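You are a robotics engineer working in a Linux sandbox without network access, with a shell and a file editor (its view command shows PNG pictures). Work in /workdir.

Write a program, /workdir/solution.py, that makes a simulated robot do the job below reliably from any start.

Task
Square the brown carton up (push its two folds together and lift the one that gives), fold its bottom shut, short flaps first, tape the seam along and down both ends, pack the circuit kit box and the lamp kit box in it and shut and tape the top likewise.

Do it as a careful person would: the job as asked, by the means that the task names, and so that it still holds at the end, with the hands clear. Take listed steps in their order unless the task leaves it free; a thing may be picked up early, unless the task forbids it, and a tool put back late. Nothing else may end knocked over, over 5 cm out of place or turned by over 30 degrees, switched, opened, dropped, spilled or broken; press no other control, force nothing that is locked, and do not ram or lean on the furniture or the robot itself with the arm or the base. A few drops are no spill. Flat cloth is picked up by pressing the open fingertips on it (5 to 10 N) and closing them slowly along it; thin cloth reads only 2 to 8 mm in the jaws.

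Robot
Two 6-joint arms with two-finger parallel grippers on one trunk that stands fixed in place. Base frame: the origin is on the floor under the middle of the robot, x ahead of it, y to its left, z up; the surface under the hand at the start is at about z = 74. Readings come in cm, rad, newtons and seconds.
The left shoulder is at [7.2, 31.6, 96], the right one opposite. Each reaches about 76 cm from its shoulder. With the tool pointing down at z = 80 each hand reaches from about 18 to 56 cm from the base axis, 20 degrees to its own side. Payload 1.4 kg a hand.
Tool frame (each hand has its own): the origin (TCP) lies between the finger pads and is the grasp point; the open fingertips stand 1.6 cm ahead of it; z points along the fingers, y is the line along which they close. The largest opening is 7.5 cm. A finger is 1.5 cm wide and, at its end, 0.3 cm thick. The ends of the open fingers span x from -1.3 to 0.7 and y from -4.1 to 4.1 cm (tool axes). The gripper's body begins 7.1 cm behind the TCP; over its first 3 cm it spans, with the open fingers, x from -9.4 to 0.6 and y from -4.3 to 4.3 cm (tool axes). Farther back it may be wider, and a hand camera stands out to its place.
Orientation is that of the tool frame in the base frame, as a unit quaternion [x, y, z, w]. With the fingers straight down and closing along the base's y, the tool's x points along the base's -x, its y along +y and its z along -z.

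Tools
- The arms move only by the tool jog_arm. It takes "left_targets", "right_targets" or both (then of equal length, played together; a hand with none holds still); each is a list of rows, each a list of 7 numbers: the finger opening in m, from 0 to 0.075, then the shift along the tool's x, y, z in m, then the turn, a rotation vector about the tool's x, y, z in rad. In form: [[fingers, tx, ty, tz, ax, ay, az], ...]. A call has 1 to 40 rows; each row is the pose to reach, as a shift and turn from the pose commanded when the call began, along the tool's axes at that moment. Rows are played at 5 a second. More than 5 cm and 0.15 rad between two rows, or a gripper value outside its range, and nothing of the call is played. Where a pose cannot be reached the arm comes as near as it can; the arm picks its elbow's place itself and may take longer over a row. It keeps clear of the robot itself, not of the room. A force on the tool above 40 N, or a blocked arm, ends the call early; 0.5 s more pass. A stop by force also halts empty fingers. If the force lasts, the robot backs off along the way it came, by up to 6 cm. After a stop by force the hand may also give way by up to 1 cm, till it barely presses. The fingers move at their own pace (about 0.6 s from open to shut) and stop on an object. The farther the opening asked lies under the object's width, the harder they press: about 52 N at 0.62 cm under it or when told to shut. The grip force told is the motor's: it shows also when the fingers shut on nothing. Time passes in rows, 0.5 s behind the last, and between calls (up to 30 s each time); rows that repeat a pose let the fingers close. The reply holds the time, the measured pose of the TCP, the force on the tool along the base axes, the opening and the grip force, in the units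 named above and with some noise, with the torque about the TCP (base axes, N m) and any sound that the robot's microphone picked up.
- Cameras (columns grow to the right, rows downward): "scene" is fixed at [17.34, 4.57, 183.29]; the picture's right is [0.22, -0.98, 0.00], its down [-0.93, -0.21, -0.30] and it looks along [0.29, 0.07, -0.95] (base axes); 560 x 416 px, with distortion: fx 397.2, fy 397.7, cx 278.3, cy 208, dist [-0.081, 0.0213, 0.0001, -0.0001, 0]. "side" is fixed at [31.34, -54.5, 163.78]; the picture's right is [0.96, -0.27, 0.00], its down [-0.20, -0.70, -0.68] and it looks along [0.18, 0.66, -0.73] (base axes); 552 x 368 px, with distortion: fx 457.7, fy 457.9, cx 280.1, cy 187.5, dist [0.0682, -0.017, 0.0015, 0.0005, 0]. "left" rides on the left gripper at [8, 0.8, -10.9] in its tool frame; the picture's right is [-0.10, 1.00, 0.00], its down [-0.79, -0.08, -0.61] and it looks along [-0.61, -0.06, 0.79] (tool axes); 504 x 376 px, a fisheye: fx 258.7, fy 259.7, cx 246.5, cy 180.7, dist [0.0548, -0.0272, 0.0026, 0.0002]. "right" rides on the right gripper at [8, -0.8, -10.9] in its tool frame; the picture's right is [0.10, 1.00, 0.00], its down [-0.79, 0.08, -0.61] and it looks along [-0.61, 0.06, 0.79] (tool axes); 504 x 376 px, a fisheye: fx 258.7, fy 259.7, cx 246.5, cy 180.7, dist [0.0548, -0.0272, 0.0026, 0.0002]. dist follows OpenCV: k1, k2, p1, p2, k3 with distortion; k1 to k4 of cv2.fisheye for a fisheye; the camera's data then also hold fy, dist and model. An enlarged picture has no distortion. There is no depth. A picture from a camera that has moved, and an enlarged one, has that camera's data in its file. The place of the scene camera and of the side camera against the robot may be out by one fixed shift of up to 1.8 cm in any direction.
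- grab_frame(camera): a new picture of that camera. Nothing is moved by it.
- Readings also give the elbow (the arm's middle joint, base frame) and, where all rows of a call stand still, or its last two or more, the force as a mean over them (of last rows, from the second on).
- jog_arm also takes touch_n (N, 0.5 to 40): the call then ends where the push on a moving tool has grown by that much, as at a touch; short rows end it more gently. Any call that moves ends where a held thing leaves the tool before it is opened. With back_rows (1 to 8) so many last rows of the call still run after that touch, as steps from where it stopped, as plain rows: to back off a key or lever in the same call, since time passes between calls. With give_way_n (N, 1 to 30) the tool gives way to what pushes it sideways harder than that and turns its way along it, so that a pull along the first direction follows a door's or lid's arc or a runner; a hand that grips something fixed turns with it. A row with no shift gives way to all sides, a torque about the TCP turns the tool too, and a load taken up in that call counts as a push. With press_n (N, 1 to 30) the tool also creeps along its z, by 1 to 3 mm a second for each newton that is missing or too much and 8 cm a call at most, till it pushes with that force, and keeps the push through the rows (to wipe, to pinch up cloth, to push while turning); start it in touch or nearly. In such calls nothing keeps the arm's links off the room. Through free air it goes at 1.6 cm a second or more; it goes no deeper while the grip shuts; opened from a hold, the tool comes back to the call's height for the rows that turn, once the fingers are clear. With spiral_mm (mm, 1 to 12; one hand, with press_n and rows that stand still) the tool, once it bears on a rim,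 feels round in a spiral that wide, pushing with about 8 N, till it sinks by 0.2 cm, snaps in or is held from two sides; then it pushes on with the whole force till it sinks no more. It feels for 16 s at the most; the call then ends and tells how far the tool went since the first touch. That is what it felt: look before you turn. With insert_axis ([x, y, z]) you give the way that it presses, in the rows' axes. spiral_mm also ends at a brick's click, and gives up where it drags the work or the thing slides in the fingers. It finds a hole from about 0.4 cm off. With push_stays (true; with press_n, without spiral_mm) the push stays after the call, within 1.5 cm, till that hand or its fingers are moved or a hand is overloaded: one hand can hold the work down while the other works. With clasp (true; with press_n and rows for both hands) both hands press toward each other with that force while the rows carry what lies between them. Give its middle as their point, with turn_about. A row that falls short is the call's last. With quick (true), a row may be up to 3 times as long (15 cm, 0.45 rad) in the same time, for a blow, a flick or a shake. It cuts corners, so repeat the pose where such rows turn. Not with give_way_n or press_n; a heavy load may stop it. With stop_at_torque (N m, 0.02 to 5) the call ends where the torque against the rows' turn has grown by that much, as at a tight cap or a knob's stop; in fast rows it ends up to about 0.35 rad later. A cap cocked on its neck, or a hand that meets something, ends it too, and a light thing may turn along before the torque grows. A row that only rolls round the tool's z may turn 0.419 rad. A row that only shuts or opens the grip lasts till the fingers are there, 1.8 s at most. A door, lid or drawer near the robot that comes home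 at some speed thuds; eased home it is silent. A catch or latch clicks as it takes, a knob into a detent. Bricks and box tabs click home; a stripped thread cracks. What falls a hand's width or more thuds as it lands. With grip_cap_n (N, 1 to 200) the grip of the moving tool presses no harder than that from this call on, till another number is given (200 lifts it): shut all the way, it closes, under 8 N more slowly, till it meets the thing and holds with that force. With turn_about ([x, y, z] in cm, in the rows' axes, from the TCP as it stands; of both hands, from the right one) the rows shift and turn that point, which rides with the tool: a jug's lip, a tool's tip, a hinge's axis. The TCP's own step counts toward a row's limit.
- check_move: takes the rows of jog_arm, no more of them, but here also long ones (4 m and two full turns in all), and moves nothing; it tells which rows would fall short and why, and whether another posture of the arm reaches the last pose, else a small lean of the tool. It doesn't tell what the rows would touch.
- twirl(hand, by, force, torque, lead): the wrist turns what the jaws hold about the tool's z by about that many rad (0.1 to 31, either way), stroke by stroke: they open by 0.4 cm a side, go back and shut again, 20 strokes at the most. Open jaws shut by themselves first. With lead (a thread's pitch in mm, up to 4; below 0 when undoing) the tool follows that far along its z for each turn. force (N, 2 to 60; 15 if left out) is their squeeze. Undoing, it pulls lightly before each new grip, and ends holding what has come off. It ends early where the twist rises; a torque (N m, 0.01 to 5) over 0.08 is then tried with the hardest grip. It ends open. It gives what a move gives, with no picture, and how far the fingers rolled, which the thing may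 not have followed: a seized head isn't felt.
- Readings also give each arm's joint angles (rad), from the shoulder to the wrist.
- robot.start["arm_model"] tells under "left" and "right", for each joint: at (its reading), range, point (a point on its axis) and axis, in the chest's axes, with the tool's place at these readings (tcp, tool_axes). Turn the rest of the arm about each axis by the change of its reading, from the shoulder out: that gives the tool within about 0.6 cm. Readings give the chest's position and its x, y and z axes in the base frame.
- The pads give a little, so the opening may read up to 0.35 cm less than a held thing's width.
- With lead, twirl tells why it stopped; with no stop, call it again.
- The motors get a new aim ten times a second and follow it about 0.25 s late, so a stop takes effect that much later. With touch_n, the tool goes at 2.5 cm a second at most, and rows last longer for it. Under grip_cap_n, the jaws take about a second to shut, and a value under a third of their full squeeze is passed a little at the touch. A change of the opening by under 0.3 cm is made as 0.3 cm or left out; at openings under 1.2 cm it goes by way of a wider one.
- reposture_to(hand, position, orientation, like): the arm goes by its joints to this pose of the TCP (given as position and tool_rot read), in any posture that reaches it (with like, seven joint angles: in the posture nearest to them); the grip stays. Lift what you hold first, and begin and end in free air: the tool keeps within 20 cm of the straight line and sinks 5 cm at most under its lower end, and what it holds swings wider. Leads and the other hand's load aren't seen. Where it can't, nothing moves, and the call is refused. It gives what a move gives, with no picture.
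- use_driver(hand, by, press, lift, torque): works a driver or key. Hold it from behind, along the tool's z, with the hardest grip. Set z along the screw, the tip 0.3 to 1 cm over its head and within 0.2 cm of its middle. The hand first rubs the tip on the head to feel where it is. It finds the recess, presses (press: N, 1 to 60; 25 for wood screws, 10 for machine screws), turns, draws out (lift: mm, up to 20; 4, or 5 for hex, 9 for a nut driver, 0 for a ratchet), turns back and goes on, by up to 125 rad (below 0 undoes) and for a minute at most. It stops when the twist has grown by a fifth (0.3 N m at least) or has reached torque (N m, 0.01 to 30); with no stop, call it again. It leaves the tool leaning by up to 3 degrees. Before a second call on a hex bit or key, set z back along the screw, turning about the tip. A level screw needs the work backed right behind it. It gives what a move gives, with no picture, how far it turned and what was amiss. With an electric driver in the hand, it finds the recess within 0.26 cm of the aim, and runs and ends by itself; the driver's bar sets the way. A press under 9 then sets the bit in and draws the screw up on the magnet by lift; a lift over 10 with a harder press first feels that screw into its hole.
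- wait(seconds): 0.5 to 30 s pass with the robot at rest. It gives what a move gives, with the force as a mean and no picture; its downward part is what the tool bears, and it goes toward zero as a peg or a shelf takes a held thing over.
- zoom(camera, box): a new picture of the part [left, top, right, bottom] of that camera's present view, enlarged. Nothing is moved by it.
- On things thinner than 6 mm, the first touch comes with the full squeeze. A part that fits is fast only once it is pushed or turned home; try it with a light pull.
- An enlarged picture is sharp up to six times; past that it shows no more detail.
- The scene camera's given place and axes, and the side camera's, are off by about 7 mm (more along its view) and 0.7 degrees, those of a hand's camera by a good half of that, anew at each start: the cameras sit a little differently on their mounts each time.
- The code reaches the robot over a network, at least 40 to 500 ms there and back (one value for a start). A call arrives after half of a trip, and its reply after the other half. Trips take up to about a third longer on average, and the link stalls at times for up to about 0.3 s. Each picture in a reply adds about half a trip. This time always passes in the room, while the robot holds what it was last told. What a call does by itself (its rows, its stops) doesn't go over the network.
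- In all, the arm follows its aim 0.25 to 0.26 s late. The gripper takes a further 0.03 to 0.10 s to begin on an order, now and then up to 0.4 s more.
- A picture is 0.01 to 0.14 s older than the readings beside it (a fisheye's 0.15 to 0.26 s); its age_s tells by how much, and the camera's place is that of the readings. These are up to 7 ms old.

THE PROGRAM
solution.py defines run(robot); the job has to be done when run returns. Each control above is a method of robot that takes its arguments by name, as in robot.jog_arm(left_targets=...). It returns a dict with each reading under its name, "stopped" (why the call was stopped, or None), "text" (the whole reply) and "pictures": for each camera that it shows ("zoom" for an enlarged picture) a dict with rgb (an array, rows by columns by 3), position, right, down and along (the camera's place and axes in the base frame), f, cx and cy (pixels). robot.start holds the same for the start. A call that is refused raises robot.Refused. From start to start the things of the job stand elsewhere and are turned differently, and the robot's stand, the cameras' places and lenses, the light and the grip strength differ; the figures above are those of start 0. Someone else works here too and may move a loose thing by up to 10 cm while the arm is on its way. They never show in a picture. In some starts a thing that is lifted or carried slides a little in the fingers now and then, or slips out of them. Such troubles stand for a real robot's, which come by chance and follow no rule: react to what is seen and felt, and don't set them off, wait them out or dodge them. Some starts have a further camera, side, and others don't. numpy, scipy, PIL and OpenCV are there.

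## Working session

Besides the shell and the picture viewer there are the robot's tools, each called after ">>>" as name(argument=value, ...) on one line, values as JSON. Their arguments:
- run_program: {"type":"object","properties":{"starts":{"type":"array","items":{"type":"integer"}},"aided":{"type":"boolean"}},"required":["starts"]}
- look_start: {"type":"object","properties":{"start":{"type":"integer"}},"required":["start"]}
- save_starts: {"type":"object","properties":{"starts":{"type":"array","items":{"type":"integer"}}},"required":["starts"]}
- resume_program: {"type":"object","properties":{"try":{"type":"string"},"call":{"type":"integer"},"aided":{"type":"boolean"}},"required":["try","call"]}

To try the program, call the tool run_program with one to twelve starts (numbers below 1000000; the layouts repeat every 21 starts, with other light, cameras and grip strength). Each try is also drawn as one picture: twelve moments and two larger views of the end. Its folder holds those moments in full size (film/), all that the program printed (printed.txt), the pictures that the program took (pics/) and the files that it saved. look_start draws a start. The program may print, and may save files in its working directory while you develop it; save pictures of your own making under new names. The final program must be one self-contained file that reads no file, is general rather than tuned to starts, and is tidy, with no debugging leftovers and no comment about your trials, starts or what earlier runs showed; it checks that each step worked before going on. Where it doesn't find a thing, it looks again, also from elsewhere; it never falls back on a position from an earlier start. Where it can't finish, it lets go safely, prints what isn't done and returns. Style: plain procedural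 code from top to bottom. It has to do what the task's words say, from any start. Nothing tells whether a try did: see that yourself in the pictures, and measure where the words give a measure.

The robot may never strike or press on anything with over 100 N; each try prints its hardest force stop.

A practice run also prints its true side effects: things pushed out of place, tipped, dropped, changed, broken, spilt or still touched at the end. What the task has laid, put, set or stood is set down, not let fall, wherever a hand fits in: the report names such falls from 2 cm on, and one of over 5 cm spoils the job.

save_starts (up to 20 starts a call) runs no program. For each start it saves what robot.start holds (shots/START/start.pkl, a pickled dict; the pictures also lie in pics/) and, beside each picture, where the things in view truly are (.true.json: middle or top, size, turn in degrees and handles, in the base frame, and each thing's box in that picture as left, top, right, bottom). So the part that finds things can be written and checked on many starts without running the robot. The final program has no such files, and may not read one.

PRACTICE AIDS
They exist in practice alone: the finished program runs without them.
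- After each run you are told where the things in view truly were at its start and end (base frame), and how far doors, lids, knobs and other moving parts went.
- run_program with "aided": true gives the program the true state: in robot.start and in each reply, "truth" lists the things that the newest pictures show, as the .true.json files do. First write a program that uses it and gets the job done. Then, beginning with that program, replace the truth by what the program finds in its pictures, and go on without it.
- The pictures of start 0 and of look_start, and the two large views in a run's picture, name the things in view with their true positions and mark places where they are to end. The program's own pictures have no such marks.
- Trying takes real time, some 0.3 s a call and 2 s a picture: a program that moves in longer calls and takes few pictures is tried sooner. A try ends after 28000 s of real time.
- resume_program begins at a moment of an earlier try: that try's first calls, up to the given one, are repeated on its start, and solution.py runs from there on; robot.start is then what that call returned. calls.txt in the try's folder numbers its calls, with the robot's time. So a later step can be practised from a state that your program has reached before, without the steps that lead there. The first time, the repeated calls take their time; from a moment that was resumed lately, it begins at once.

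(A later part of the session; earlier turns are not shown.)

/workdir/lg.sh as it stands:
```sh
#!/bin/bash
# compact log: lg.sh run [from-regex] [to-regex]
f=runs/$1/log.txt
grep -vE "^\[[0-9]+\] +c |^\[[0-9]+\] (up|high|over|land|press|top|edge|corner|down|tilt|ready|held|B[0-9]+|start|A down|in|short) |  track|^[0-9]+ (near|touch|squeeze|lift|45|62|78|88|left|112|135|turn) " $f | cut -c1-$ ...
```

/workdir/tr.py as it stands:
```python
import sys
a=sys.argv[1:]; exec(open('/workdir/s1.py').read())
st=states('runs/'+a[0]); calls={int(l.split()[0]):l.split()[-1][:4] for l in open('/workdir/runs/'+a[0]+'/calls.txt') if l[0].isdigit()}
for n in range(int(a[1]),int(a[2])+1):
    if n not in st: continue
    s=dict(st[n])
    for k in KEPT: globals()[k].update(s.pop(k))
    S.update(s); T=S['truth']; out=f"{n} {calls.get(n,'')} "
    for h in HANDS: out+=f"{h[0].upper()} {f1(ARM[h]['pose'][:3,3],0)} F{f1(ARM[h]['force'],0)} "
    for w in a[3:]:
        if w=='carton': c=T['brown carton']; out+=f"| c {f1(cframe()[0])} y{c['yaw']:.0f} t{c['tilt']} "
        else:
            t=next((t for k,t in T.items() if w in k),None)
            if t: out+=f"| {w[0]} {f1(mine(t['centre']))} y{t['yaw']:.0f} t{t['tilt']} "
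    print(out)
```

```bash
cd /workdir && W=210 ./lg.sh 096_start14 | grep -v "^resync" | sed -n 1,75p
```

```text
==== [0] find the things
  locate ['card'] 0.09,0.13,0.39 0.55
  locate ['yellow'] 0.13,0.06,0.77 0.56
  locate ['card'] 0.08,0.12,0.38 0.56
  locate ['yellow'] 0.06,0.06,0.73 0.63
[39] calibrated -0.2,0.5,-0.3,-1.5,-2.4,-2.0 -0.6,-0.4,1.1,-0.6,0.3,3.2 50.0,-24.8,-114.0 66.1,-0.7,-42.1 78.6,12.3,-0.4 47.6,-58.7,-24.2
==== [39] square the carton up
square at 50.0,-24.8,-114.0 -> 52.0,-18.0,-72.0 margin 8
shift circuit kit box left 66.1,-0.7,-41.9 -> 69.0,3.0,-23.2 margin 15 h 2.5 p 35
  locate ['purple'] 3.71,3.34,0.66 0.21
  confirm circuit kit box 0.04,0.07,-0.48 None
[49] gripped L 66.3,-0.8,78.4 e0.2,-0.2,0.1/0 F5,-3,2 g4.7 
[50] carried L 68.7,3.1,79.3 e-0.3,0.1,-0.2/1 F-6,2,-1 g4.7 
drag ((-14, -3, 0), (8, -3, 0)) margin 12
square at 51.5,-17.2,-71.2 -> 52.0,-18.0,-72.0 margin 12
[103] STOP stopped in row 12 (left hand): the force on the tool passed its limit at 41 N (the readings are from after the stop); the commanded pose is now the me
[106] STOP stopped in row 11 (left hand): the force on the tool passed its limit at 40 N (the readings are from after the stop); the commanded pose is now the me
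[109] STOP stopped in row 11 (left hand): the force on the tool passed its limit at 40 N (the readings are from after the stop); the commanded pose is now the me
[112] STOP stopped in row 13 (left hand): the force on the tool passed its limit at 44 N (the readings are from after the stop); the commanded pose is now the me
[115] STOP stopped in row 18 (left hand): the force on the tool passed its limit at 40 N (the readings are from after the stop); the commanded pose is now the me
square at 52.5,-18.2,-70.5 -> 52.0,-18.0,-72.0 margin 12
drag ((-14, -9, 0), (14, 9, 0)) margin 12
[145] STOP stopped in row 12 (left hand): the force on the tool passed its limit at 42 N (the readings are from after the stop); the commanded pose is now the me
square at 52.0,-20.0,-73.1 -> 52.0,-18.0,-72.0 margin 12
drag ((-14, -9, 0), (14, 9, 0)) margin 12
[189] end c 51.6,-11.1,81.8 y-73 t0 wall - 91 b(lrfb) 0 - 0 0 t(lrfb) 0 - 0 0
tube 51.5,-10.9,-73.5,89.6 0.10,0.14,0.57,0.76 0.83
==== [191] stand it bottom up
fold at 47.0,-14.0,-105.0 margin 12.0
[194] at flap R 43.3,-17.3,89.5 e-0.2,0.1,0.2/2 F-3,-2,3 g4.0 
[195] pinch R 43.5,-17.3,95.4 e-0.0,0.1,0.1/2 F0,2,-5 g0.3 
[197] turned R 53.3,-19.8,97.7 e-0.0,0.0,-0.1/0 F4,-0,1 g0.3 
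==== [200] fold the bottom shut
flaps 46.5,-13.6,-104.5,-0.6,-0.1 0.13,0.12,0.59,1.10,1.04 0.97
[212] pinched L 47.3,-7.4,92.9 e-0.6,-0.2,-0.2/2 F-4,2,0 g0.0 R 51.2,-21.2,93.5 e0.4,0.0,0.5/2 F5,1,2 g0.3 
tape at 43.5,-19.3,-188.0,66.0 margin 11.0
[219] swung R 36.4,-24.6,93.1 e0.1,-0.1,0.2/0 F0,-0,7 g0.3 
flaps 43.9,-19.7,-191.9,28.5,4.0 0.07,0.11,0.65,1.20,6.63 0.94
[225] A half L 43.1,-9.6,90.0 e0.2,0.1,-0.0/1 F-4,4,2 g7.0 R 39.1,-25.3,95.9 e-0.0,0.3,0.2/1 F0,-3,5 g6.0 
flaps 43.9,-20.0,-190.9,50.5,47.9 0.07,0.11,0.72,6.29,9.31 0.81
==== [241] tape the bottom
flaps 43.9,-20.1,-190.4,90.0,90.0 0.07,0.09,0.63,10.00,10.00 0.96
gun pitch 63 margin 9.8
  confirm tape gun 0.02,0.03,0.11 0.04,0.48,0.74
[254] gripped R 31.7,-47.6,76.9 e0.0,-0.1,-0.0/1 F-4,2,4 g2.2 
  handle 0.1,0.4,-0.4,0.0,0.0,0.0 0.03
  handle -0.2,0.0,0.0,0.0,-1.0,-1.4 0.02
  handle 0.1,0.0,0.0,0.0,0.4,-0.7 0.02
[261]  L 39.3,-18.3,91.3 e-0.2,0.6,-2.1/2 F1,-3,24 g4.8 
  handle -0.2,0.0,0.0,0.0,-0.1,1.1 0.03
  handle -0.3,0.0,0.0,0.0,-0.0,1.4 0.01
  handle -0.1,0.0,0.0,0.0,0.0,1.3 0.03
  handle -0.4,0.0,0.0,0.0,0.2,1.3 0.03
  handle 0.0,0.0,0.0,0.0,-0.4,1.1 0.03
[285] ** tape gun slid in hand 0.5,0.7,-1.0 tilt 91
  handle -0.3,0.0,0.0,0.0,0.2,1.2 0.03
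  handle -0.0,0.0,0.0,0.0,-0.6,1.0 0.02
[291]  L 47.0,-17.5,91.6 e-0.4,0.3,-1.2/2 F-5,4,21 g0.0 
  handle -0.3,0.0,0.0,0.0,0.5,1.3 0.03
[302] heard snap
  handle 0.0,0.0,0.0,0.0,0.5,-1.0 0.04
[307] ** tape gun slid in hand -0.4,-0.9,1.1 tilt 2
flaps 44.7,-19.8,-188.0,52.0,46.6 0.07,0.08,0.58,6.11,8.61 0.95
  tape r 0.22,0.23,0.22,0.22,0.23,0.23,0.23,0.24,0.23,0.23,0.23 b 0.56,0.55,0.58,0.58,0.59,0.59,0.60,0.62,0.62,0.61,0.61
  tape r 0.23,0.23,0.23,0.22,0.22 b 0.72,0.73,0.69,0.66,0.63
==== [318] pack the kit boxes
[319] strayed tape gun 101
flaps 46.0,-20.1,-184.7,0.0,-0.2 0.06,0.10,0.59,1.06,1.93 0.97
fold at 40.0,-8.0,-125.0 margin -0.6
slide (-1, 60) margin 12
flaps 44.1,-32.2,-179.8,0.2,-0.3 0.07,0.11,0.55,1.29,1.88 0.91
pack circuit kit box right 88 margin -81 [('r', 88, 4), ('r', 78, 12), ('r', 68, 12)]
shift circuit kit box left 68.9,3.1,-22.3 -> 54.0,-9.0,-14.1 margin 18 h 2.5 p 45
  locate ['purple'] 0.09,0.10,0.77 0.42
  confirm circuit kit box None None
```

```bash
cd /workdir && W=210 ./lg.sh 096_start14 | grep -v "^resync" | sed -n 76,130p; grep -n -E "near|touch|squeeze|lift" runs/096_start14/log.txt | grep -v wall | head -30 | cut -c1-140
```

```text
  locate ['purple'] 0.09,0.10,0.77 0.42
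  confirm circuit kit box 0.01,0.00,-0.05 None
[358] gripped L 64.0,5.2,77.9 e0.2,-0.0,-0.0/0 F1,-0,4 g4.7 
[359] carried L 48.3,-7.5,79.0 e-0.4,0.1,-0.1/2 F-0,-1,0 g4.7 
flaps 44.1,-32.2,-179.8,0.2,-0.4 0.07,0.11,0.55,1.29,1.88 0.83
pack circuit kit box right 68 margin 9 [('r', 88, 4), ('r', 78, 12), ('r', 68, 12)]
[369] ** circuit kit box moved 6.6,0.9,-0.1 tilt 0
  locate ['purple'] 4.84,1.28,14.99 0.03
  locate ['purple'] 4.85,1.60,14.68 0.05
  confirm circuit kit box None None
  locate ['purple'] 4.84,1.28,14.99 0.03
  locate ['purple'] 4.85,1.60,14.68 0.05
  confirm circuit kit box None None
flaps 44.1,-32.2,-179.6,0.1,-0.2 0.08,0.13,0.66,1.38,1.89 0.97
  locate ['purple'] 4.88,1.14,14.99 0.04
[375] find circuit kit box took 3 calls 53.9,-9.0,-14.2 -> 60.6,-8.1,-14.3
pack circuit kit box right 68 margin -23 [('r', 88, 4), ('r', 78, 12), ('r', 68, 12)]
shift circuit kit box right 60.6,-8.1,-14.3 -> 54.0,-9.0,-1.4 margin 18 h 2.5 p 55
  confirm circuit kit box None 0.01,0.29,-0.13
[384] gripped R 60.7,-8.0,77.9 e0.1,-0.1,0.0/1 F1,0,2 g4.7 
[385] carried R 54.5,-9.2,80.0 e0.5,-0.2,0.9/2 F-1,-1,10 g4.7 
flaps 44.1,-32.2,-179.8,0.3,-0.3 0.07,0.11,0.55,1.29,1.88 0.84
pack circuit kit box right 68 margin -6 [('r', 88, 4), ('r', 78, 12), ('r', 68, 12)]
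shift circuit kit box left 56.3,-8.8,-1.7 -> 54.0,-9.0,-14.1 margin 18 h 2.5 p 45
  locate ['purple'] 0.08,0.08,0.66 0.35
  confirm circuit kit box 0.07,0.00,-0.05 None
[401] gripped L 53.4,-8.6,77.7 e0.0,0.1,-0.2/0 F-5,4,-1 g4.7 
[402] carried L 50.9,-8.0,79.2 e-0.2,0.3,0.1/1 F-3,2,0 g4.7 
flaps 44.1,-32.2,-179.7,0.3,-0.3 0.07,0.11,0.55,1.29,1.87 0.86
pack circuit kit box right 68 margin 9 [('r', 88, 4), ('r', 78, 12), ('r', 68, 12)]
  confirm circuit kit box None 0.29,0.20,-0.28
[418] gripped R 57.4,-9.7,77.7 e0.4,-0.1,-0.2/1 F1,2,1 g4.7 
carry 10 margin 12
[419] STOP stopped in row 6 (right hand): the held thing left the tool; the commanded pose is now the measured one
DROPPED 420 55.2,-10.5,87.6
flaps 44.1,-32.2,-179.7,0.3,-0.3 0.07,0.11,0.55,1.29,1.87 0.86
  inside circuit kit box 0 
flaps 44.1,-32.2,-179.8,0.2,-0.4 0.07,0.11,0.55,1.29,1.88 0.84
pack circuit kit box right 68 margin 6 [('r', 88, 4), ('r', 78, 12), ('r', 68, 12)]
  confirm circuit kit box -0.08,-0.01,-0.27 -0.07,0.17,-0.31
[433] gripped R 57.5,-9.4,77.7 e0.1,-0.1,-0.2/0 F-1,-1,0 g4.7 
carry 10 margin 12
[442] let go R 48.1,-36.0,78.4 e0.1,-0.1,-0.0/1 F-4,2,3 g6.2 
flaps 44.1,-33.2,-178.9,0.2,-0.2 0.07,0.11,0.58,1.32,1.95 0.89
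  inside circuit kit box 341 -8.5,6.5,0.5,6.0
flaps 44.0,-33.2,-178.8,0.2,-0.4 0.07,0.11,0.59,1.33,1.90 0.88
pack lamp kit box right 88 margin -141 [('r', 88, 6), ('r', 78, 12), ('r', 68, 12)]
shift lamp kit box left 78.6,12.2,-0.1 -> 51.0,-3.0,13.7 margin 16 h 2.5 p 35
  confirm lamp kit box 0.15,-0.02,0.01 -0.10,0.47,1.30
[455] gripped L 71.6,12.6,78.3 e0.1,0.1,0.0/0 F1,-0,1 g4.8 
[456] carried L 44.8,-4.5,79.2 e0.6,0.2,-0.2/0 F-3,6,0 g4.8 
flaps 44.0,-33.2,-178.8,0.2,-0.3 0.07,0.11,0.59,1.32,1.92 0.86
pack lamp kit box right 68 margin 7 [('r', 88, 6), ('r', 78, 12), ('r', 68, 12)]
  confirm lamp kit box -0.01,-0.02,-0.29 0.12,0.01,-0.13
[470] gripped R 54.7,-2.4,77.8 e0.2,0.0,-0.1/1 F6,4,4 g4.7 
15:80 near L -18.91,-1.86,0.56 R 18.79,-2.03,0.79 d 37.7 F -2,-1,2 2,3,-0
16:81 touch L -18.28,-2.02,0.41 R 18.70,-1.74,0.82 d 36.99 F -15,-2,14 8,-1,-3
17:84 squeeze L -17.86,-2.07,0.78 R 17.98,-1.18,0.88 d 35.85 F -24,2,6 24,3,-1
19:85 lift L -17.85,-2.07,0.81 R 17.83,-0.70,3.34 d 35.79 F -24,2,6 24,3,-1
21:86 lift L -17.91,-2.10,0.76 R 16.66,0.70,8.72 d 35.58 F -23,2,9 24,1,4
24:102 near L -19.11,-2.00,0.27 R 18.87,-2.05,0.54 d 37.99 F 2,2,-1 2,3,0
28:105 touch L -19.44,-2.17,-0.01 R 18.20,-1.91,0.47 d 37.64 F -7,-4,5 1,1,0
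38:114 squeeze L -19.32,-2.19,0.03 R 18.14,-1.47,0.73 d 37.48 F -5,-1,5 -0,-2,1
43:117 lift L -19.32,-2.18,0.02 R 18.07,-1.46,2.72 d 37.49 F -6,-1,5 -1,-3,-1
45:118 lift L -14.11,-3.07,4.23 R 7.38,-4.44,7.48 d 21.77 F -3,-1,3 4,7,-1
49:144 near L -18.86,-1.82,0.55 R 18.72,-1.81,1.20 d 37.58 F -0,3,-0 4,7,-3
53:147 touch L -19.32,-2.13,0.07 R 16.61,-1.81,1.03 d 35.94 F -1,-1,1 2,4,-0
54:148 squeeze L -17.18,-3.14,0.77 R 13.69,-2.50,1.02 d 30.88 F -8,-3,2 4,5,2
58:174 near L -19.01,-1.86,0.45 R 18.66,-1.90,0.85 d 37.67 F -4,-3,5 1,1,1
59:175 touch L -18.37,-2.00,0.33 R 18.69,-1.77,0.79 d 37.07 F -17,-3,14 11,4,1
60:178 squeeze L -17.94,-2.03,0.69 R 17.93,-1.18,0.80 d 35.88 F -20,3,7 21,-3,0
62:179 lift L -17.95,-2.03,0.68 R 17.68,-0.93,3.21 d 35.73 F -23,2,9 23,2,-0
64:180 lift L -17.96,-2.05,0.67 R 15.73,-0.76,8.12 d 34.53 F -22,2,9 20,2,8
```

```bash
cd /workdir && cat src/pack.py
```

```text
# ---------------------------------------------------------------- moving the standing carton

def clasp(W, s, height, roll, out=0.0, force=0.0):
    """Both hands' fingertips on the long walls: at a small roll they hold the carton fast, at a large one it can swing."""
    return {hand: (W @ tip([s, k * (7.7 + out), height], tool(-125 * k, 30, roll * k)), 0, force * (0.07 * UP - k * W[:3, 1])) for hand, k in SIGN.items()}


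def together(*stations):
    return {hand: [station[hand] for station in stations] for hand in HANDS}


def close_in(*spot):
    travel(**{hand: way[:2] for hand, way in clasp(*spot, 4).items()})
    move(**clasp(*spot, 1), hold=1, learn=HANDS)
    settle(*HANDS, rounds=1, within=0.3)
    move(**together(clasp(*spot), clasp(*spot, 0, 12)), step=0.6, hold=2)


def back_out(*spot):
    move(**together(clasp(*spot), clasp(*spot, 3)), step=0.6)
    move(**{hand: raised(hand, way[0], 6) for hand, way in clasp(*spot, 7).items()}, fresh=True)


def turn_over():
    """Lift the carton between two fingertips under its middle, so that it swings over, and lay it on its bottom."""
    W = placed(*PLACE["carton"])
    close_in(W, -2.2, 9.6, 62)
    for s, height in ((-1.5, 12), (-1.5, 15), (-3, 18.5), (-11, 18.5), (-7, 15.5), (-3.5, 13), (-1, 10.5), (0, 8.8)):
        move(**clasp(W, s, height, 62, 0, 12), step=0.6, hold=1)
        if S.get("truth") and not DRY: b = S["truth"]["brown carton back wall"]; print(S["n"], "turn", f1(at(inv(W), cframe()[0])), f1(b["axis"], 2), *(f1(at(inv(W) @ ARM[h]["pose"], [-.3, 0, 1.6])) for h in HANDS)) #D
    move(**clasp(W, 0, 8.4, 62, 0, 12), step=0.6)
    back_out(W, 0, 8.4, 62)
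    set_carton(10.7, 0, 0, 0)


def line_up():
    """Slide the carton back to a good place for taping, if it has drifted from there."""
    now = gun_pitch()[1]
    if now > 2.5:
        return
    place, best = taping_place()
    A, B, spot = placed(*PLACE["carton"]), placed(*place), (0, STATE["top"] - 4, 35)
    reach = min(ease(hand, [clasp(W, *spot, 4)[hand][0] for W in (A, B)], 0, obstacles("carton")) for hand in HANDS)
    print("line up", f1(PLACE["carton"]), "margin", round(now), round(reach)) #D
    if best > now + 2 and reach > 0:
        close_in(A, *spot)
        for s in np.linspace(0, 1, 3 + int(np.dot(apart(A, B), [1, 15]) / 4))[1:]:
            move(**clasp(blend(A, B, s), *spot, 0, 12), step=0.6, hold=1)
        settle(*HANDS, rounds=2)
        back_out(B, *spot)
        PLACE["carton"] = place
        park(*HANDS)
        see_flaps(90, (90, 90), (46, 46))


def on_flap(W, side, pitch, h=3.5):
    """The right hand astride an upright long flap."""
    return W @ tip([4, 7.55 * side, h], tool(180, pitch))


def slide(place):
    """Pinch an upright long flap and slide the carton to a place."""
    A, B = deck(), deck(place)
    if sum(apart(A, B)) < 0.1:
        return
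    grips = [(abs(pitch - 60) / 15, (side, pitch)) for side in (-1, 1) for pitch in (45, 60, 75)]
    grip, easy = choose(grips, lambda g, least: ease("right", [on_flap(W, *g, h) for W in (A, B) for h in (3.5, 9)], 4, [], least))
    print("slide", grip, "margin", round(easy)) #D
    travel(right=(on_flap(A, *grip, 10), 4.5))
    move(right=on_flap(A, *grip), step=1.5, hold=1, learn=["right"])
    move(right=(on_flap(A, *grip), 0), hold=3)
    move(right=[on_flap(blend(A, B, s), *grip, 3.8) for s in np.linspace(0, 1, 7)[1:]], step=2, turn=0.08, hold=1)
    settle("right", rounds=2)
    move(right=[on_flap(B, *grip), (on_flap(B, *grip), 3)], hold=2)
    move(right=on_flap(B, *grip, 10), step=1.5)
    PLACE["carton"] = np.array(place, float)
    park("right")


# ---------------------------------------------------------------- packing

PITCHES = (88, 78, 68)


def in_carton(C, hand, pitch, across, height, tilt=0.0):
    """A hand that reaches into the open carton with its whole length inside the flaps."""
    k = SIGN[hand]
    return C @ frame([-k * (0.45 + 0.16 * (90 - pitch)), across, height + 4.3], rot("x", tilt) @ tool(90 + 90 * k, pitch))


def way_in(C, hand, pitch, side):
    """From over the flaps down to the floor of the carton, on one side of it."""
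    lower = ((0.5, 12, 10), (0.5, 7, 3), (1.5, 3, 5), (3.6, 0.6, 10)) if side > 0 else ((-1, 12, 5), (-2.6, 8, -4), (-2.8, 4, -7), (-2.8, 0.5, -7))
    return [in_carton(C, hand, pitch, *way) for way in ((2, 19.7, 24), *lower)]


def packing_ease(C, hand, pitch, least=-np.inf):
    return ease(hand, [way_in(C, hand, pitch, side)[i] for i, side in ((0, 1), (1, -1), (2, -1))], 5, [], least)


def packing_grasp(name, place, hands, least=-np.inf):
    """The best hand, pitch and grasp for taking a box from a place into the carton, and its ease."""
    A, others = placed(*place), obstacles(name)

    def grasp(pitch, flip):
        return kit_grasp(flip, pitch, 0.16 * (90 - pitch) - 0.5)

    def score(option, worst):
        hand, pitch, flip = option
        return min(hands[hand, pitch], ease(hand, [frame(z * UP) @ A @ grasp(pitch, flip) for z in (0, 5)], 7.5, others, max(worst, least)))

    (hand, pitch, flip), easy = choose([((90 - pitch) / 20, (hand, pitch, flip)) for hand, pitch in hands for flip in (0, 180)], score)
    return hand, pitch, grasp(pitch, flip), easy


def seen_inside(name):
    """The points at the height of a packed box's top, in the carton's frame, where that box's colour is seen."""
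    if DRY: return np.zeros((300, 2)) #D
    grid = np.mgrid[-11:11:0.5, -7.5:7.5:0.5, 6.9:7].transpose(1, 2, 3, 0)[:, :, 0]
    colour, = SHAPES[name]
    found = grid[sample(look_at("carton"), colour, at(placed(*PLACE["carton"]), grid)) > 0.3][:, :2]
    print("  inside", name, len(found), f1(np.percentile(found, [3, 97], axis=0).T.ravel()) if len(found) else "") #D
    return found


def carry_over(hand, goal):
    """Lift a box and bring it over the flaps, coming in from the side at their height."""
    start, held = ARM[hand]["aim"], ARM[hand]["held"]
    high, others = raised(hand, start, 20), obstacles(held["name"])
    side = np.sign(joints(hand, start)[0][0] - joints(hand, goal)[0][0])

    def route(deg):
        beside = aside(hand, goal, side * deg)
        return [raised(hand, start, 8), high] + swing(hand, high, beside, 8) + swing(hand, beside, goal, 5)

    def score(deg, _):
        return 8 * min(1.5, *(min(distance(at(T @ inv(held["grasp"]), dots(KIT)), others), clear(hand, T, 5, others)) for T in route(deg)[1:-3]))

    deg, easy = choose([(deg / 30, deg) for deg in (10, 20, 30, 40, 50)], score)
    print("carry", deg, "margin", round(easy)) #D
    move(**{hand: route(deg)}, step=2.5, turn=0.09, hold=1, fresh=True)


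def put_in(hand, pitch, side):
    """Set the box that a hand holds down in the carton; if it meets something there, put it back on the table."""
    carry_over(hand, frame(UP) @ way_in(placed(*PLACE["carton"]), hand, pitch, side)[0])
    track()
    way = way_in(placed(*PLACE["carton"]), hand, pitch, side)
    for i, T in enumerate(way):
        stopped = move(**{hand: T}, step=1, turn=0.05, hold=1, learn=[hand])
        show("in" if i else "over", [hand]); snap() #D
        if stopped or miss(hand)[2] > 1.3:
            move(**{hand: way[:i][::-1] + [frame(UP) @ way[0]]}, step=1, turn=0.05, fresh=True)
            move(**{hand: swing(hand, ARM[hand]["aim"], aside(hand, ARM[hand]["aim"], -35 * SIGN[hand]))})
            put_back(hand)
            break
    else:
        move(**{hand: frame(-0.5 * UP) @ way[-1]}, step=0.5, hold=1, learn=[hand])
        ARM[hand].update(load=(0.0, np.zeros(3)), held=None)
        STATE.update(busy=None, width=0) #D
        move(**{hand: (ARM[hand]["aim"], 6.2)}, hold=3)
        show("let go", [hand]); snap() #D
        move(**{hand: [way[-1] @ frame([0, 0, -5]), (way[1], 3), (way[0], 0)]}, step=1.5, fresh=True, grip_cap_n=200)
    park(hand)


def pack():
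    side = 1
    for _ in range(12):
        left = [name for name in KITS if name not in STATE["packed"]]
        if not left:
            return
        see_flaps(0, (0, 0))
        C = placed(*PLACE["carton"])
        hands = {(hand, pitch): packing_ease(C, hand, pitch) for hand in HANDS for pitch in PITCHES}
        hands = {key: easy for key, easy in hands.items() if easy > min(3, max(hands.values()) - 1)}
        for name in left:
            find(name)
        name = max(left, key=lambda name: packing_grasp(name, PLACE[name], hands)[3])
        hand, pitch, grasp, easy = packing_grasp(name, PLACE[name], hands)
        print("pack", name, hand, pitch, "margin", round(easy), [(h[0], p, round(e)) for (h, p), e in hands.items()]) #D
        if easy < min(2, max(hands.values()) - 1):
            shift_kit(name, lambda spot: max(0, min(8, max(hands.values())) - packing_grasp(name, spot, hands)[3]))
        elif take_kit(hand, name, grasp):
            try:
                put_in(hand, pitch, side)
            except Dropped:
                after_drop(hand)
            see_flaps(0, (0, 0))
            inside = seen_inside(name)
            if len(inside) > 100:
                side = -1 if np.median(inside[:, 1]) >= 0 else 1
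                STATE["packed"].append(name)
                del PLACE[name]
    raise Stuck("the kit boxes could not be packed")


def standing_room(place, others):
    """How well the standing carton fits on the table at a place, and past the other things on its way there."""
    feet = [rim(blend(placed(*PLACE["carton"], 2), placed(*place, 2), s), 11.2, 7.7) for s in (0.35, 0.7, 1)]
    return min(2 * room(feet[-1]) + 10, 4 * distance(feet[-1], others), 4 * distance(np.vstack(feet), others) + 6)


def folding_place(also=lambda place, least: 12):
    """Where the standing carton is best placed for its short flaps and for what else is to be done there, and how good that is."""
    others, now = obstacles("carton"), PLACE["carton"]

    def score(place, least):
        W, worst = deck(place), standing_room(place, others)
        for hand in HANDS:
            if worst > least:
                worst = min(worst, ease(hand, [on_short(W, hand, a)[0] for a in (-25, 90, 120)], 0, others, least))
        if worst > least:
            worst = min(worst, ease("right", [in_corner(W, 9, 9, 30, 7.5, 1.3)[0], in_corner(W, 6, 0, 48, 0, 0.3)[0]], 5, others, least))
        return min(worst, also(place, least)) if worst > least else worst

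    options = [(4 + np.hypot(x - now[0], y - now[1]) / 10 + abs(yaw + 95) / 15, (x, y, yaw))
               for x in range(38, 53) for y in range(-22, 13, 2) for yaw in range(-125, -64, 10)]
    place, worst = choose([(0, tuple(now))] + options, score)
    print("fold at", f1(place), "margin", round(worst, 1)) #D
    return np.array(place, float), worst


def packing_place():
    """A place where the left hand can pack; failing that, one for the right hand that leaves room to hand boxes over."""
    place, worst = folding_place(lambda place, least: packing_ease(placed(*place), "left", 78, least))
    if worst > 3:
        return place
    others = obstacles("carton")
    options = [(abs(y + 34) / 2 + abs(x - 44) / 4 + abs(yaw + 180) / 20, (x, y, yaw))
               for x in range(38, 53, 2) for y in range(-40, -10, 2) for yaw in range(-200, -149, 10)]
    return np.array(choose(options, lambda place, least: min(standing_room(place, others), packing_ease(placed(*place), "right", 78, least)))[0], float)
```

```bash
cd /workdir && tail -32 runs/096_start14/log.txt | cut -c1-190; python3 tr.py 096_start14 470 486 lamp circuit carton | cut -c1-200
```

```text
  confirm lamp kit box 0.15,-0.02,0.01 -0.10,0.47,1.30
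[455] gripped L 71.6,12.6,78.3 e0.1,0.1,0.0/0 F1,-0,1 g4.8 
[456] carried L 44.8,-4.5,79.2 e0.6,0.2,-0.2/0 F-3,6,0 g4.8 
flaps 44.0,-33.2,-178.8,0.2,-0.3 0.07,0.11,0.59,1.32,1.92 0.86
[463]  c 44.0,-33.4,79.2 y1 t90 wall - 90 b(lrfb) 90 90 90 90 t(lrfb) -1 -1 0 -1
pack lamp kit box right 68 margin 7 [('r', 88, 6), ('r', 78, 12), ('r', 68, 12)]
  confirm lamp kit box -0.01,-0.02,-0.29 0.12,0.01,-0.13
[470] gripped R 54.7,-2.4,77.8 e0.2,0.0,-0.1/1 F6,4,4 g4.7 
carry 10 margin 12
  track -0.0,-0.0,-0.0
[473] over R 48.1,-35.0,98.3 e0.0,0.1,0.3/0 F3,0,1 g4.7 
[473]  c 44.0,-33.4,79.2 y1 t90 wall 90 90 b(lrfb) 90 90 90 90 t(lrfb) -1 -1 0 -1
[474] in R 47.9,-32.3,90.5 e-0.1,-0.2,0.2/1 F-0,1,1 g4.7 
[474]  c 44.0,-33.4,79.2 y1 t90 wall 90 90 b(lrfb) 90 90 90 90 t(lrfb) -1 -1 0 -1
[475] in R 47.9,-30.5,86.3 e0.0,-0.1,-0.0/0 F-1,1,-0 g4.7 
[475]  c 44.0,-33.4,79.2 y1 t90 wall 90 90 b(lrfb) 90 90 90 90 t(lrfb) -1 -1 0 -1
[476] in R 48.0,-30.3,82.3 e0.0,-0.0,-0.0/0 F-0,0,1 g4.7 
[476]  c 44.0,-33.4,79.2 y1 t90 wall 90 90 b(lrfb) 90 90 90 90 t(lrfb) -1 -1 0 -1
[477] in R 47.8,-29.9,79.0 e-0.2,0.4,0.2/1 F-4,2,8 g4.7 
[477]  c 44.1,-33.5,79.2 y1 t90 wall 90 90 b(lrfb) 90 90 90 90 t(lrfb) -1 -1 0 -1
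[479] let go R 48.1,-30.1,78.3 e0.2,0.2,0.0/1 F1,2,10 g6.1 
[479]  c 44.2,-33.0,79.2 y0 t90 wall 90 90 b(lrfb) 90 90 90 90 t(lrfb) -1 -1 0 -1
flaps 44.1,-32.8,-180.1,0.2,-0.3 0.07,0.11,0.59,1.31,1.95 0.84
[482]  c 44.1,-33.0,79.2 y0 t90 wall - 90 b(lrfb) 90 90 90 90 t(lrfb) -1 -1 0 -1
  inside lamp kit box 4 -8.0,-5.6,0.0,0.0
flaps 44.1,-32.8,-180.1,0.2,-0.3 0.08,0.11,0.60,1.32,1.95 0.8
[484]  c 44.1,-33.0,79.2 y0 t90 wall - 90 b(lrfb) 90 90 90 90 t(lrfb) -1 -1 0 -1
  locate ['yellow'] 5.00,5.00,15.00 0.0
  locate ['yellow'] 5.00,5.00,15.00 0.0
  locate ['yellow'] 5.00,5.00,15.00 0.0
  locate ['yellow'] 5.00,5.00,15.00 0.0
Stopped: the lamp kit box is not to be seen. Not done: pack the kit boxes, fold the top shut, tape the top.
470 jog_ L 24,48,99 F1,1,-0 R 55,-2,78 F6,4,4 | l 51.3,-3.2,77.2 y-168 t0 | c 45.3,-36.7,78.0 y5 t0 | c 44.0,-33.4,79.2 y1 t90 
471 jog_ L 24,48,99 F1,1,-0 R 48,-35,99 F7,2,0 | l 44.8,-35.8,98.0 y-179 t24 | c 45.3,-36.7,78.0 y5 t0 | c 44.0,-33.4,79.2 y1 t90 
472 zoom L 24,48,99 F1,1,-0 R 48,-35,99 F7,2,0 | l 44.8,-35.8,98.0 y-179 t24 | c 45.3,-36.7,78.0 y5 t0 | c 44.0,-33.4,79.2 y1 t90 
473 jog_ L 24,48,99 F0,0,1 R 48,-35,98 F3,0,1 | l 44.9,-35.8,97.6 y-179 t24 | c 45.3,-36.7,78.0 y5 t0 | c 44.0,-33.4,79.2 y1 t90 
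474 jog_ L 24,48,99 F1,-0,-0 R 48,-32,91 F-0,1,1 | l 44.8,-32.8,89.8 y-178 t6 | c 45.3,-36.7,78.0 y5 t0 | c 44.0,-33.4,79.2 y1 t90 
475 jog_ L 24,48,99 F1,0,-0 R 48,-31,86 F-1,1,-0 | l 44.9,-30.8,85.6 y-179 t4 | c 45.3,-36.7,78.0 y5 t0 | c 44.0,-33.4,79.2 y1 t90 
476 jog_ L 24,48,99 F0,1,-0 R 48,-30,82 F-0,0,1 | l 45.0,-30.6,81.5 y-178 t7 | c 45.3,-36.7,78.0 y5 t0 | c 44.0,-33.4,79.2 y1 t90 
477 jog_ L 24,48,99 F0,0,-0 R 48,-30,79 F-4,2,8 | l 44.8,-30.1,78.4 y-179 t8 | c 45.3,-36.9,78.0 y5 t0 | c 44.1,-33.5,79.2 y1 t90 
478 jog_ L 24,48,99 F0,0,-1 R 48,-30,79 F-8,1,21 | l 44.9,-30.1,78.3 y-179 t8 | c 45.4,-36.9,78.0 y5 t0 | c 44.1,-33.5,79.2 y1 t90 
479 jog_ L 24,48,99 F0,0,0 R 48,-30,78 F1,2,10 | l 45.0,-29.8,78.0 y179 t0 | c 45.6,-38.1,78.0 y0 t0 | c 44.2,-33.0,79.2 y0 t90 
480 jog_ L 24,48,99 F1,0,-0 R 48,-35,98 F-0,-1,-3 | l 44.8,-30.5,78.0 y178 t0 | c 45.6,-38.2,78.0 y0 t0 | c 44.1,-33.0,79.2 y0 t90 
481 jog_ L 24,48,99 F1,-0,0 R 24,-48,99 F4,-2,2 | l 44.8,-30.5,78.0 y178 t0 | c 45.6,-38.2,78.0 y0 t0 | c 44.1,-33.0,79.2 y0 t90 
482 zoom L 24,48,99 F1,-0,0 R 24,-48,99 F4,-2,2 | l 44.8,-30.5,78.0 y178 t0 | c 45.6,-38.2,78.0 y0 t0 | c 44.1,-33.0,79.2 y0 t90 
483 zoom L 24,48,99 F1,-0,0 R 24,-48,99 F4,-2,2 | l 44.8,-30.5,78.0 y178 t0 | c 45.6,-38.2,78.0 y0 t0 | c 44.1,-33.0,79.2 y0 t90 
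484 zoom L 24,48,99 F1,-0,0 R 24,-48,99 F4,-2,2 | l 44.8,-30.5,78.0 y178 t0 | c 45.6,-38.2,78.0 y0 t0 | c 44.1,-33.0,79.2 y0 t90 
485 zoom L 24,48,99 F1,-0,0 R 24,-48,99 F4,-2,2 | l 44.8,-30.5,78.0 y178 t0 | c 45.6,-38.2,78.0 y0 t0 | c 44.1,-33.0,79.2 y0 t90 
486 zoom L 24,48,99 F1,-0,0 R 24,-48,99 F4,-2,2 | l 44.8,-30.5,78.0 y178 t0 | c 45.6,-38.2,78.0 y0 t0 | c 44.1,-33.0,79.2 y0 t90 
```

View /workdir/runs/096_start14/film.png

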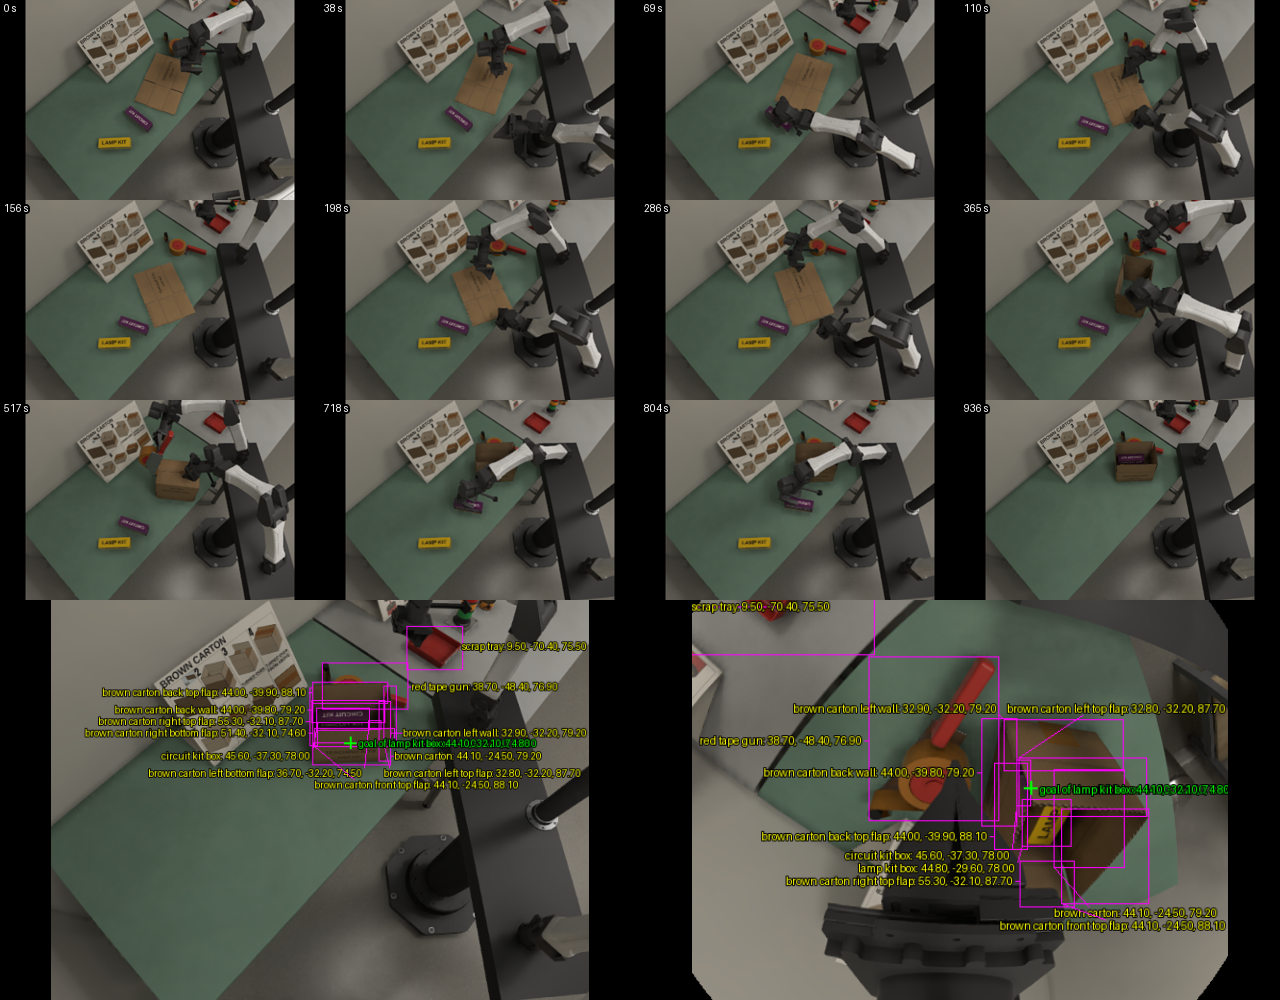

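```bash
cd /workdir && awk '/==== .*tape the bottom/{f=1} f' runs/096_start17/log.txt | cut -c1-170 | head -70; grep -E "tape at|fold at|square at" runs/096_start17/log.txt
```

```text
==== [135] tape the bottom
[140] held L 40.6,-14.7,92.9 e0.1,0.1,-0.5/1 F-3,3,12 g4.8 
flaps 45.0,-15.8,-188.2,90.0,90.0 0.08,0.10,0.80,10.00,10.00 0.94
[141]  c 45.0,-16.2,86.6 y172 t90 wall 90 90 b(lrfb) 90 90 90 90 t(lrfb) 0 - 1 1
gun pitch 60 margin 7.0
  confirm tape gun 0.01,0.02,0.15 0.17,-0.42,0.20
[148] gripped R 51.5,-41.6,76.8 e0.1,-0.1,-0.1/1 F2,-2,5 g2.2 
  handle 0.2,0.4,-0.2,0.0,0.0,0.0 0.02
  handle -0.2,0.0,0.0,0.0,-0.5,0.7 0.03
  handle -0.1,0.0,0.0,0.0,-0.3,0.6 0.03
[157] ready roller true -13.4,-0.6,-4.6 l17 read -13.5,-0.1,-4.3 l17 F-8,0,-3 dc-0.0,0.4 z86.6 y172 
[157]  L 40.3,-14.7,91.6 e-0.1,0.1,-1.8/1 F-0,2,23 g4.8 
[158] press 4.0 roller true -12.5,-0.7,-4.2 l17 read -12.4,-0.2,-3.8 l17 F-13,1,-3 dc-0.0,0.4 z86.6 y172 
[159] press 7.0 roller true -12.4,-0.7,-4.0 l17 read -12.1,-0.3,-3.8 l17 F-6,0,-4 dc-0.0,0.4 z86.6 y172 rip
[160] up roller true -12.5,-0.7,-3.0 l19 read -11.8,-0.4,-2.7 l17 F-15,2,-4 dc-0.0,0.4 z86.6 y172 rip
[161] up roller true -12.6,-0.8,-1.7 l21 read -11.8,-0.3,-1.5 l19 F-16,2,-3 dc-0.0,0.4 z86.6 y172 rip
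[162] up roller true -12.4,-1.0,0.1 l24 read -11.6,-0.7,0.2 l22 F-13,2,-1 dc-0.0,0.4 z86.6 y172 rip
  track 0.0,-0.0,0.4
  handle -0.3,0.0,0.0,0.0,1.0,1.8 0.06
[165] high roller true -12.2,-0.9,2.7 l25 read -11.8,-0.4,3.2 l24 F0,-0,-7 dc0.0,0.4 z86.6 y172 
  track 0.0,-0.0,-0.1
  handle 0.1,0.0,0.0,0.0,-0.9,1.3 0.03
[168] over roller true -11.0,0.0,2.3 l29 read -10.5,0.4,2.6 l28 F-9,2,-1 dc0.0,0.4 z86.6 y172 
[169] land roller true -12.5,1.6,0.0 l32 read -11.8,1.8,0.2 l31 F-9,1,0 dc0.0,0.4 z86.6 y172 
[170] press roller true -11.7,1.1,0.8 l36 read -10.7,1.3,0.8 l34 F-9,1,1 dc0.0,0.4 z86.6 y172 
  locate ['card'] 0.12,0.14,0.95 0.28
  track None
  handle -0.8,0.0,0.0,0.0,0.2,1.6 0.04
[175] heard snap
[175] top roller true -13.0,1.2,-3.1 l33 read -1.1,-0.1,-2.1 l32 F-6,1,-2 dc11.0,0.3 z87.1 y176 snap
  locate ['card'] 0.13,0.15,1.55 0.25
  track None
  handle 0.1,0.0,0.0,0.0,-3.4,-0.5 0.08
[178] top roller true -15.1,1.2,-3.9 l39 read 3.9,0.2,-3.1 l38 F-3,0,-4 dc18.0,1.1 z84.7 y180 
  locate ['card'] 4.96,1.00,5.33 0.07
  track None
  handle 0.1,0.0,0.0,0.0,1.1,0.1 0.09
[181] top roller true -12.9,0.3,-2.3 l49 read 6.4,-0.3,-2.0 l48 F-7,0,-1 dc18.0,1.1 z84.7 y-180 
  locate ['card'] 4.96,1.00,5.33 0.06
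  track None
  handle -0.3,0.0,0.0,0.0,1.8,1.0 0.05
  locate ['card'] 4.95,1.55,8.80 0.05
  track None
  handle 0.0,0.0,0.0,0.0,-0.3,0.9 0.04
[187] held roller true -13.0,0.4,-2.4 l49 read 6.6,-0.8,-1.8 l48 F-5,1,-0 dc18.0,1.1 z84.7 y-180 
[187]  L 47.1,-9.7,86.9 e-1.5,3.7,-6.0/15 F-4,3,0 g0.0 
[188] edge roller true -10.9,0.5,-0.3 l55 read 8.6,-0.4,-0.1 l53 F-5,-1,1 dc18.0,1.1 z84.7 y-180 
  locate ['card'] 1.19,1.22,8.64 0.08
  track None
  handle -0.1,0.0,0.0,0.0,0.4,1.1 0.04
  locate ['card'] 1.20,1.22,8.63 0.08
  track None
  handle -0.4,0.0,0.0,0.0,0.5,1.5 0.03
  locate ['card'] 0.36,0.61,4.24 0.1
  track None
  handle -0.4,0.0,0.0,0.0,0.5,2.3 0.03
  locate ['card'] 1.12,1.28,8.65 0.07
  track None
  handle 0.2,0.0,0.0,0.0,-0.0,2.8 0.03
[200] corner roller true -8.7,0.9,2.4 l59 read 12.0,-0.1,2.0 l55 F-5,-2,5 dc18.0,1.1 z84.7 y180 riprip
[202] corner roller true -9.8,0.9,1.1 l64 read 11.4,-0.4,-0.1 l58 F-3,-2,9 dc18.1,1.1 z84.7 y-180 
[203] press -4.0 roller true -10.2,0.8,0.7 l64 read 11.0,-0.4,-0.4 l57 F1,-0,9 dc18.1,1.0 z84.7 y-180 
[204] press -7.0 roller true -10.7,0.8,0.5 l64 read 10.4,-0.2,-0.7 l58 F2,-1,10 dc18.1,1.0 z84.7 y-180 
[205] heard snap
[205] press -9.0 roller true -11.7,0.9,-0.2 l64 read 9.4,0.1,-1.3 l57 F0,-3,9 dc18.1,1.1 z84.7 y-180 snap
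[206] press -11.0 roller true -12.2,1.5,-0.7 l63 read 8.9,0.5,-1.8 l57 F-0,-3,9 dc18.1,1.1 z84.7 y180 
[207] press -13.0 roller true -12.2,1.4,-0.8 l62 read 8.7,0.7,-1.6 l56 F-7,-4,6 dc18.1,1.2 z84.7 y179 
[208] down roller true -12.5,1.5,-0.9 l63 read 8.3,0.3,-1.6 l58 F1,-1,10 dc18.1,1.1 z84.7 y180 
[209] down roller true -12.7,1.3,-1.0 l62 read 7.7,-0.4,-1.4 l59 F3,-0,11 dc18.1,1.1 z84.7 y-180 
[210] tilt roller true -12.4,1.2,-1.9 l55 read 7.7,-1.0,-1.7 l53 F-0,-2,3 dc18.1,1.0 z84.7 y-179 
square at 48.3,-9.4,-109.4 -> 48.3,-9.4,-109.4 margin 10
fold at 44.0,-2.0,-95.0 margin 12.0
tape at 44.5,-16.0,-184.0,54.0 margin 11.0
```

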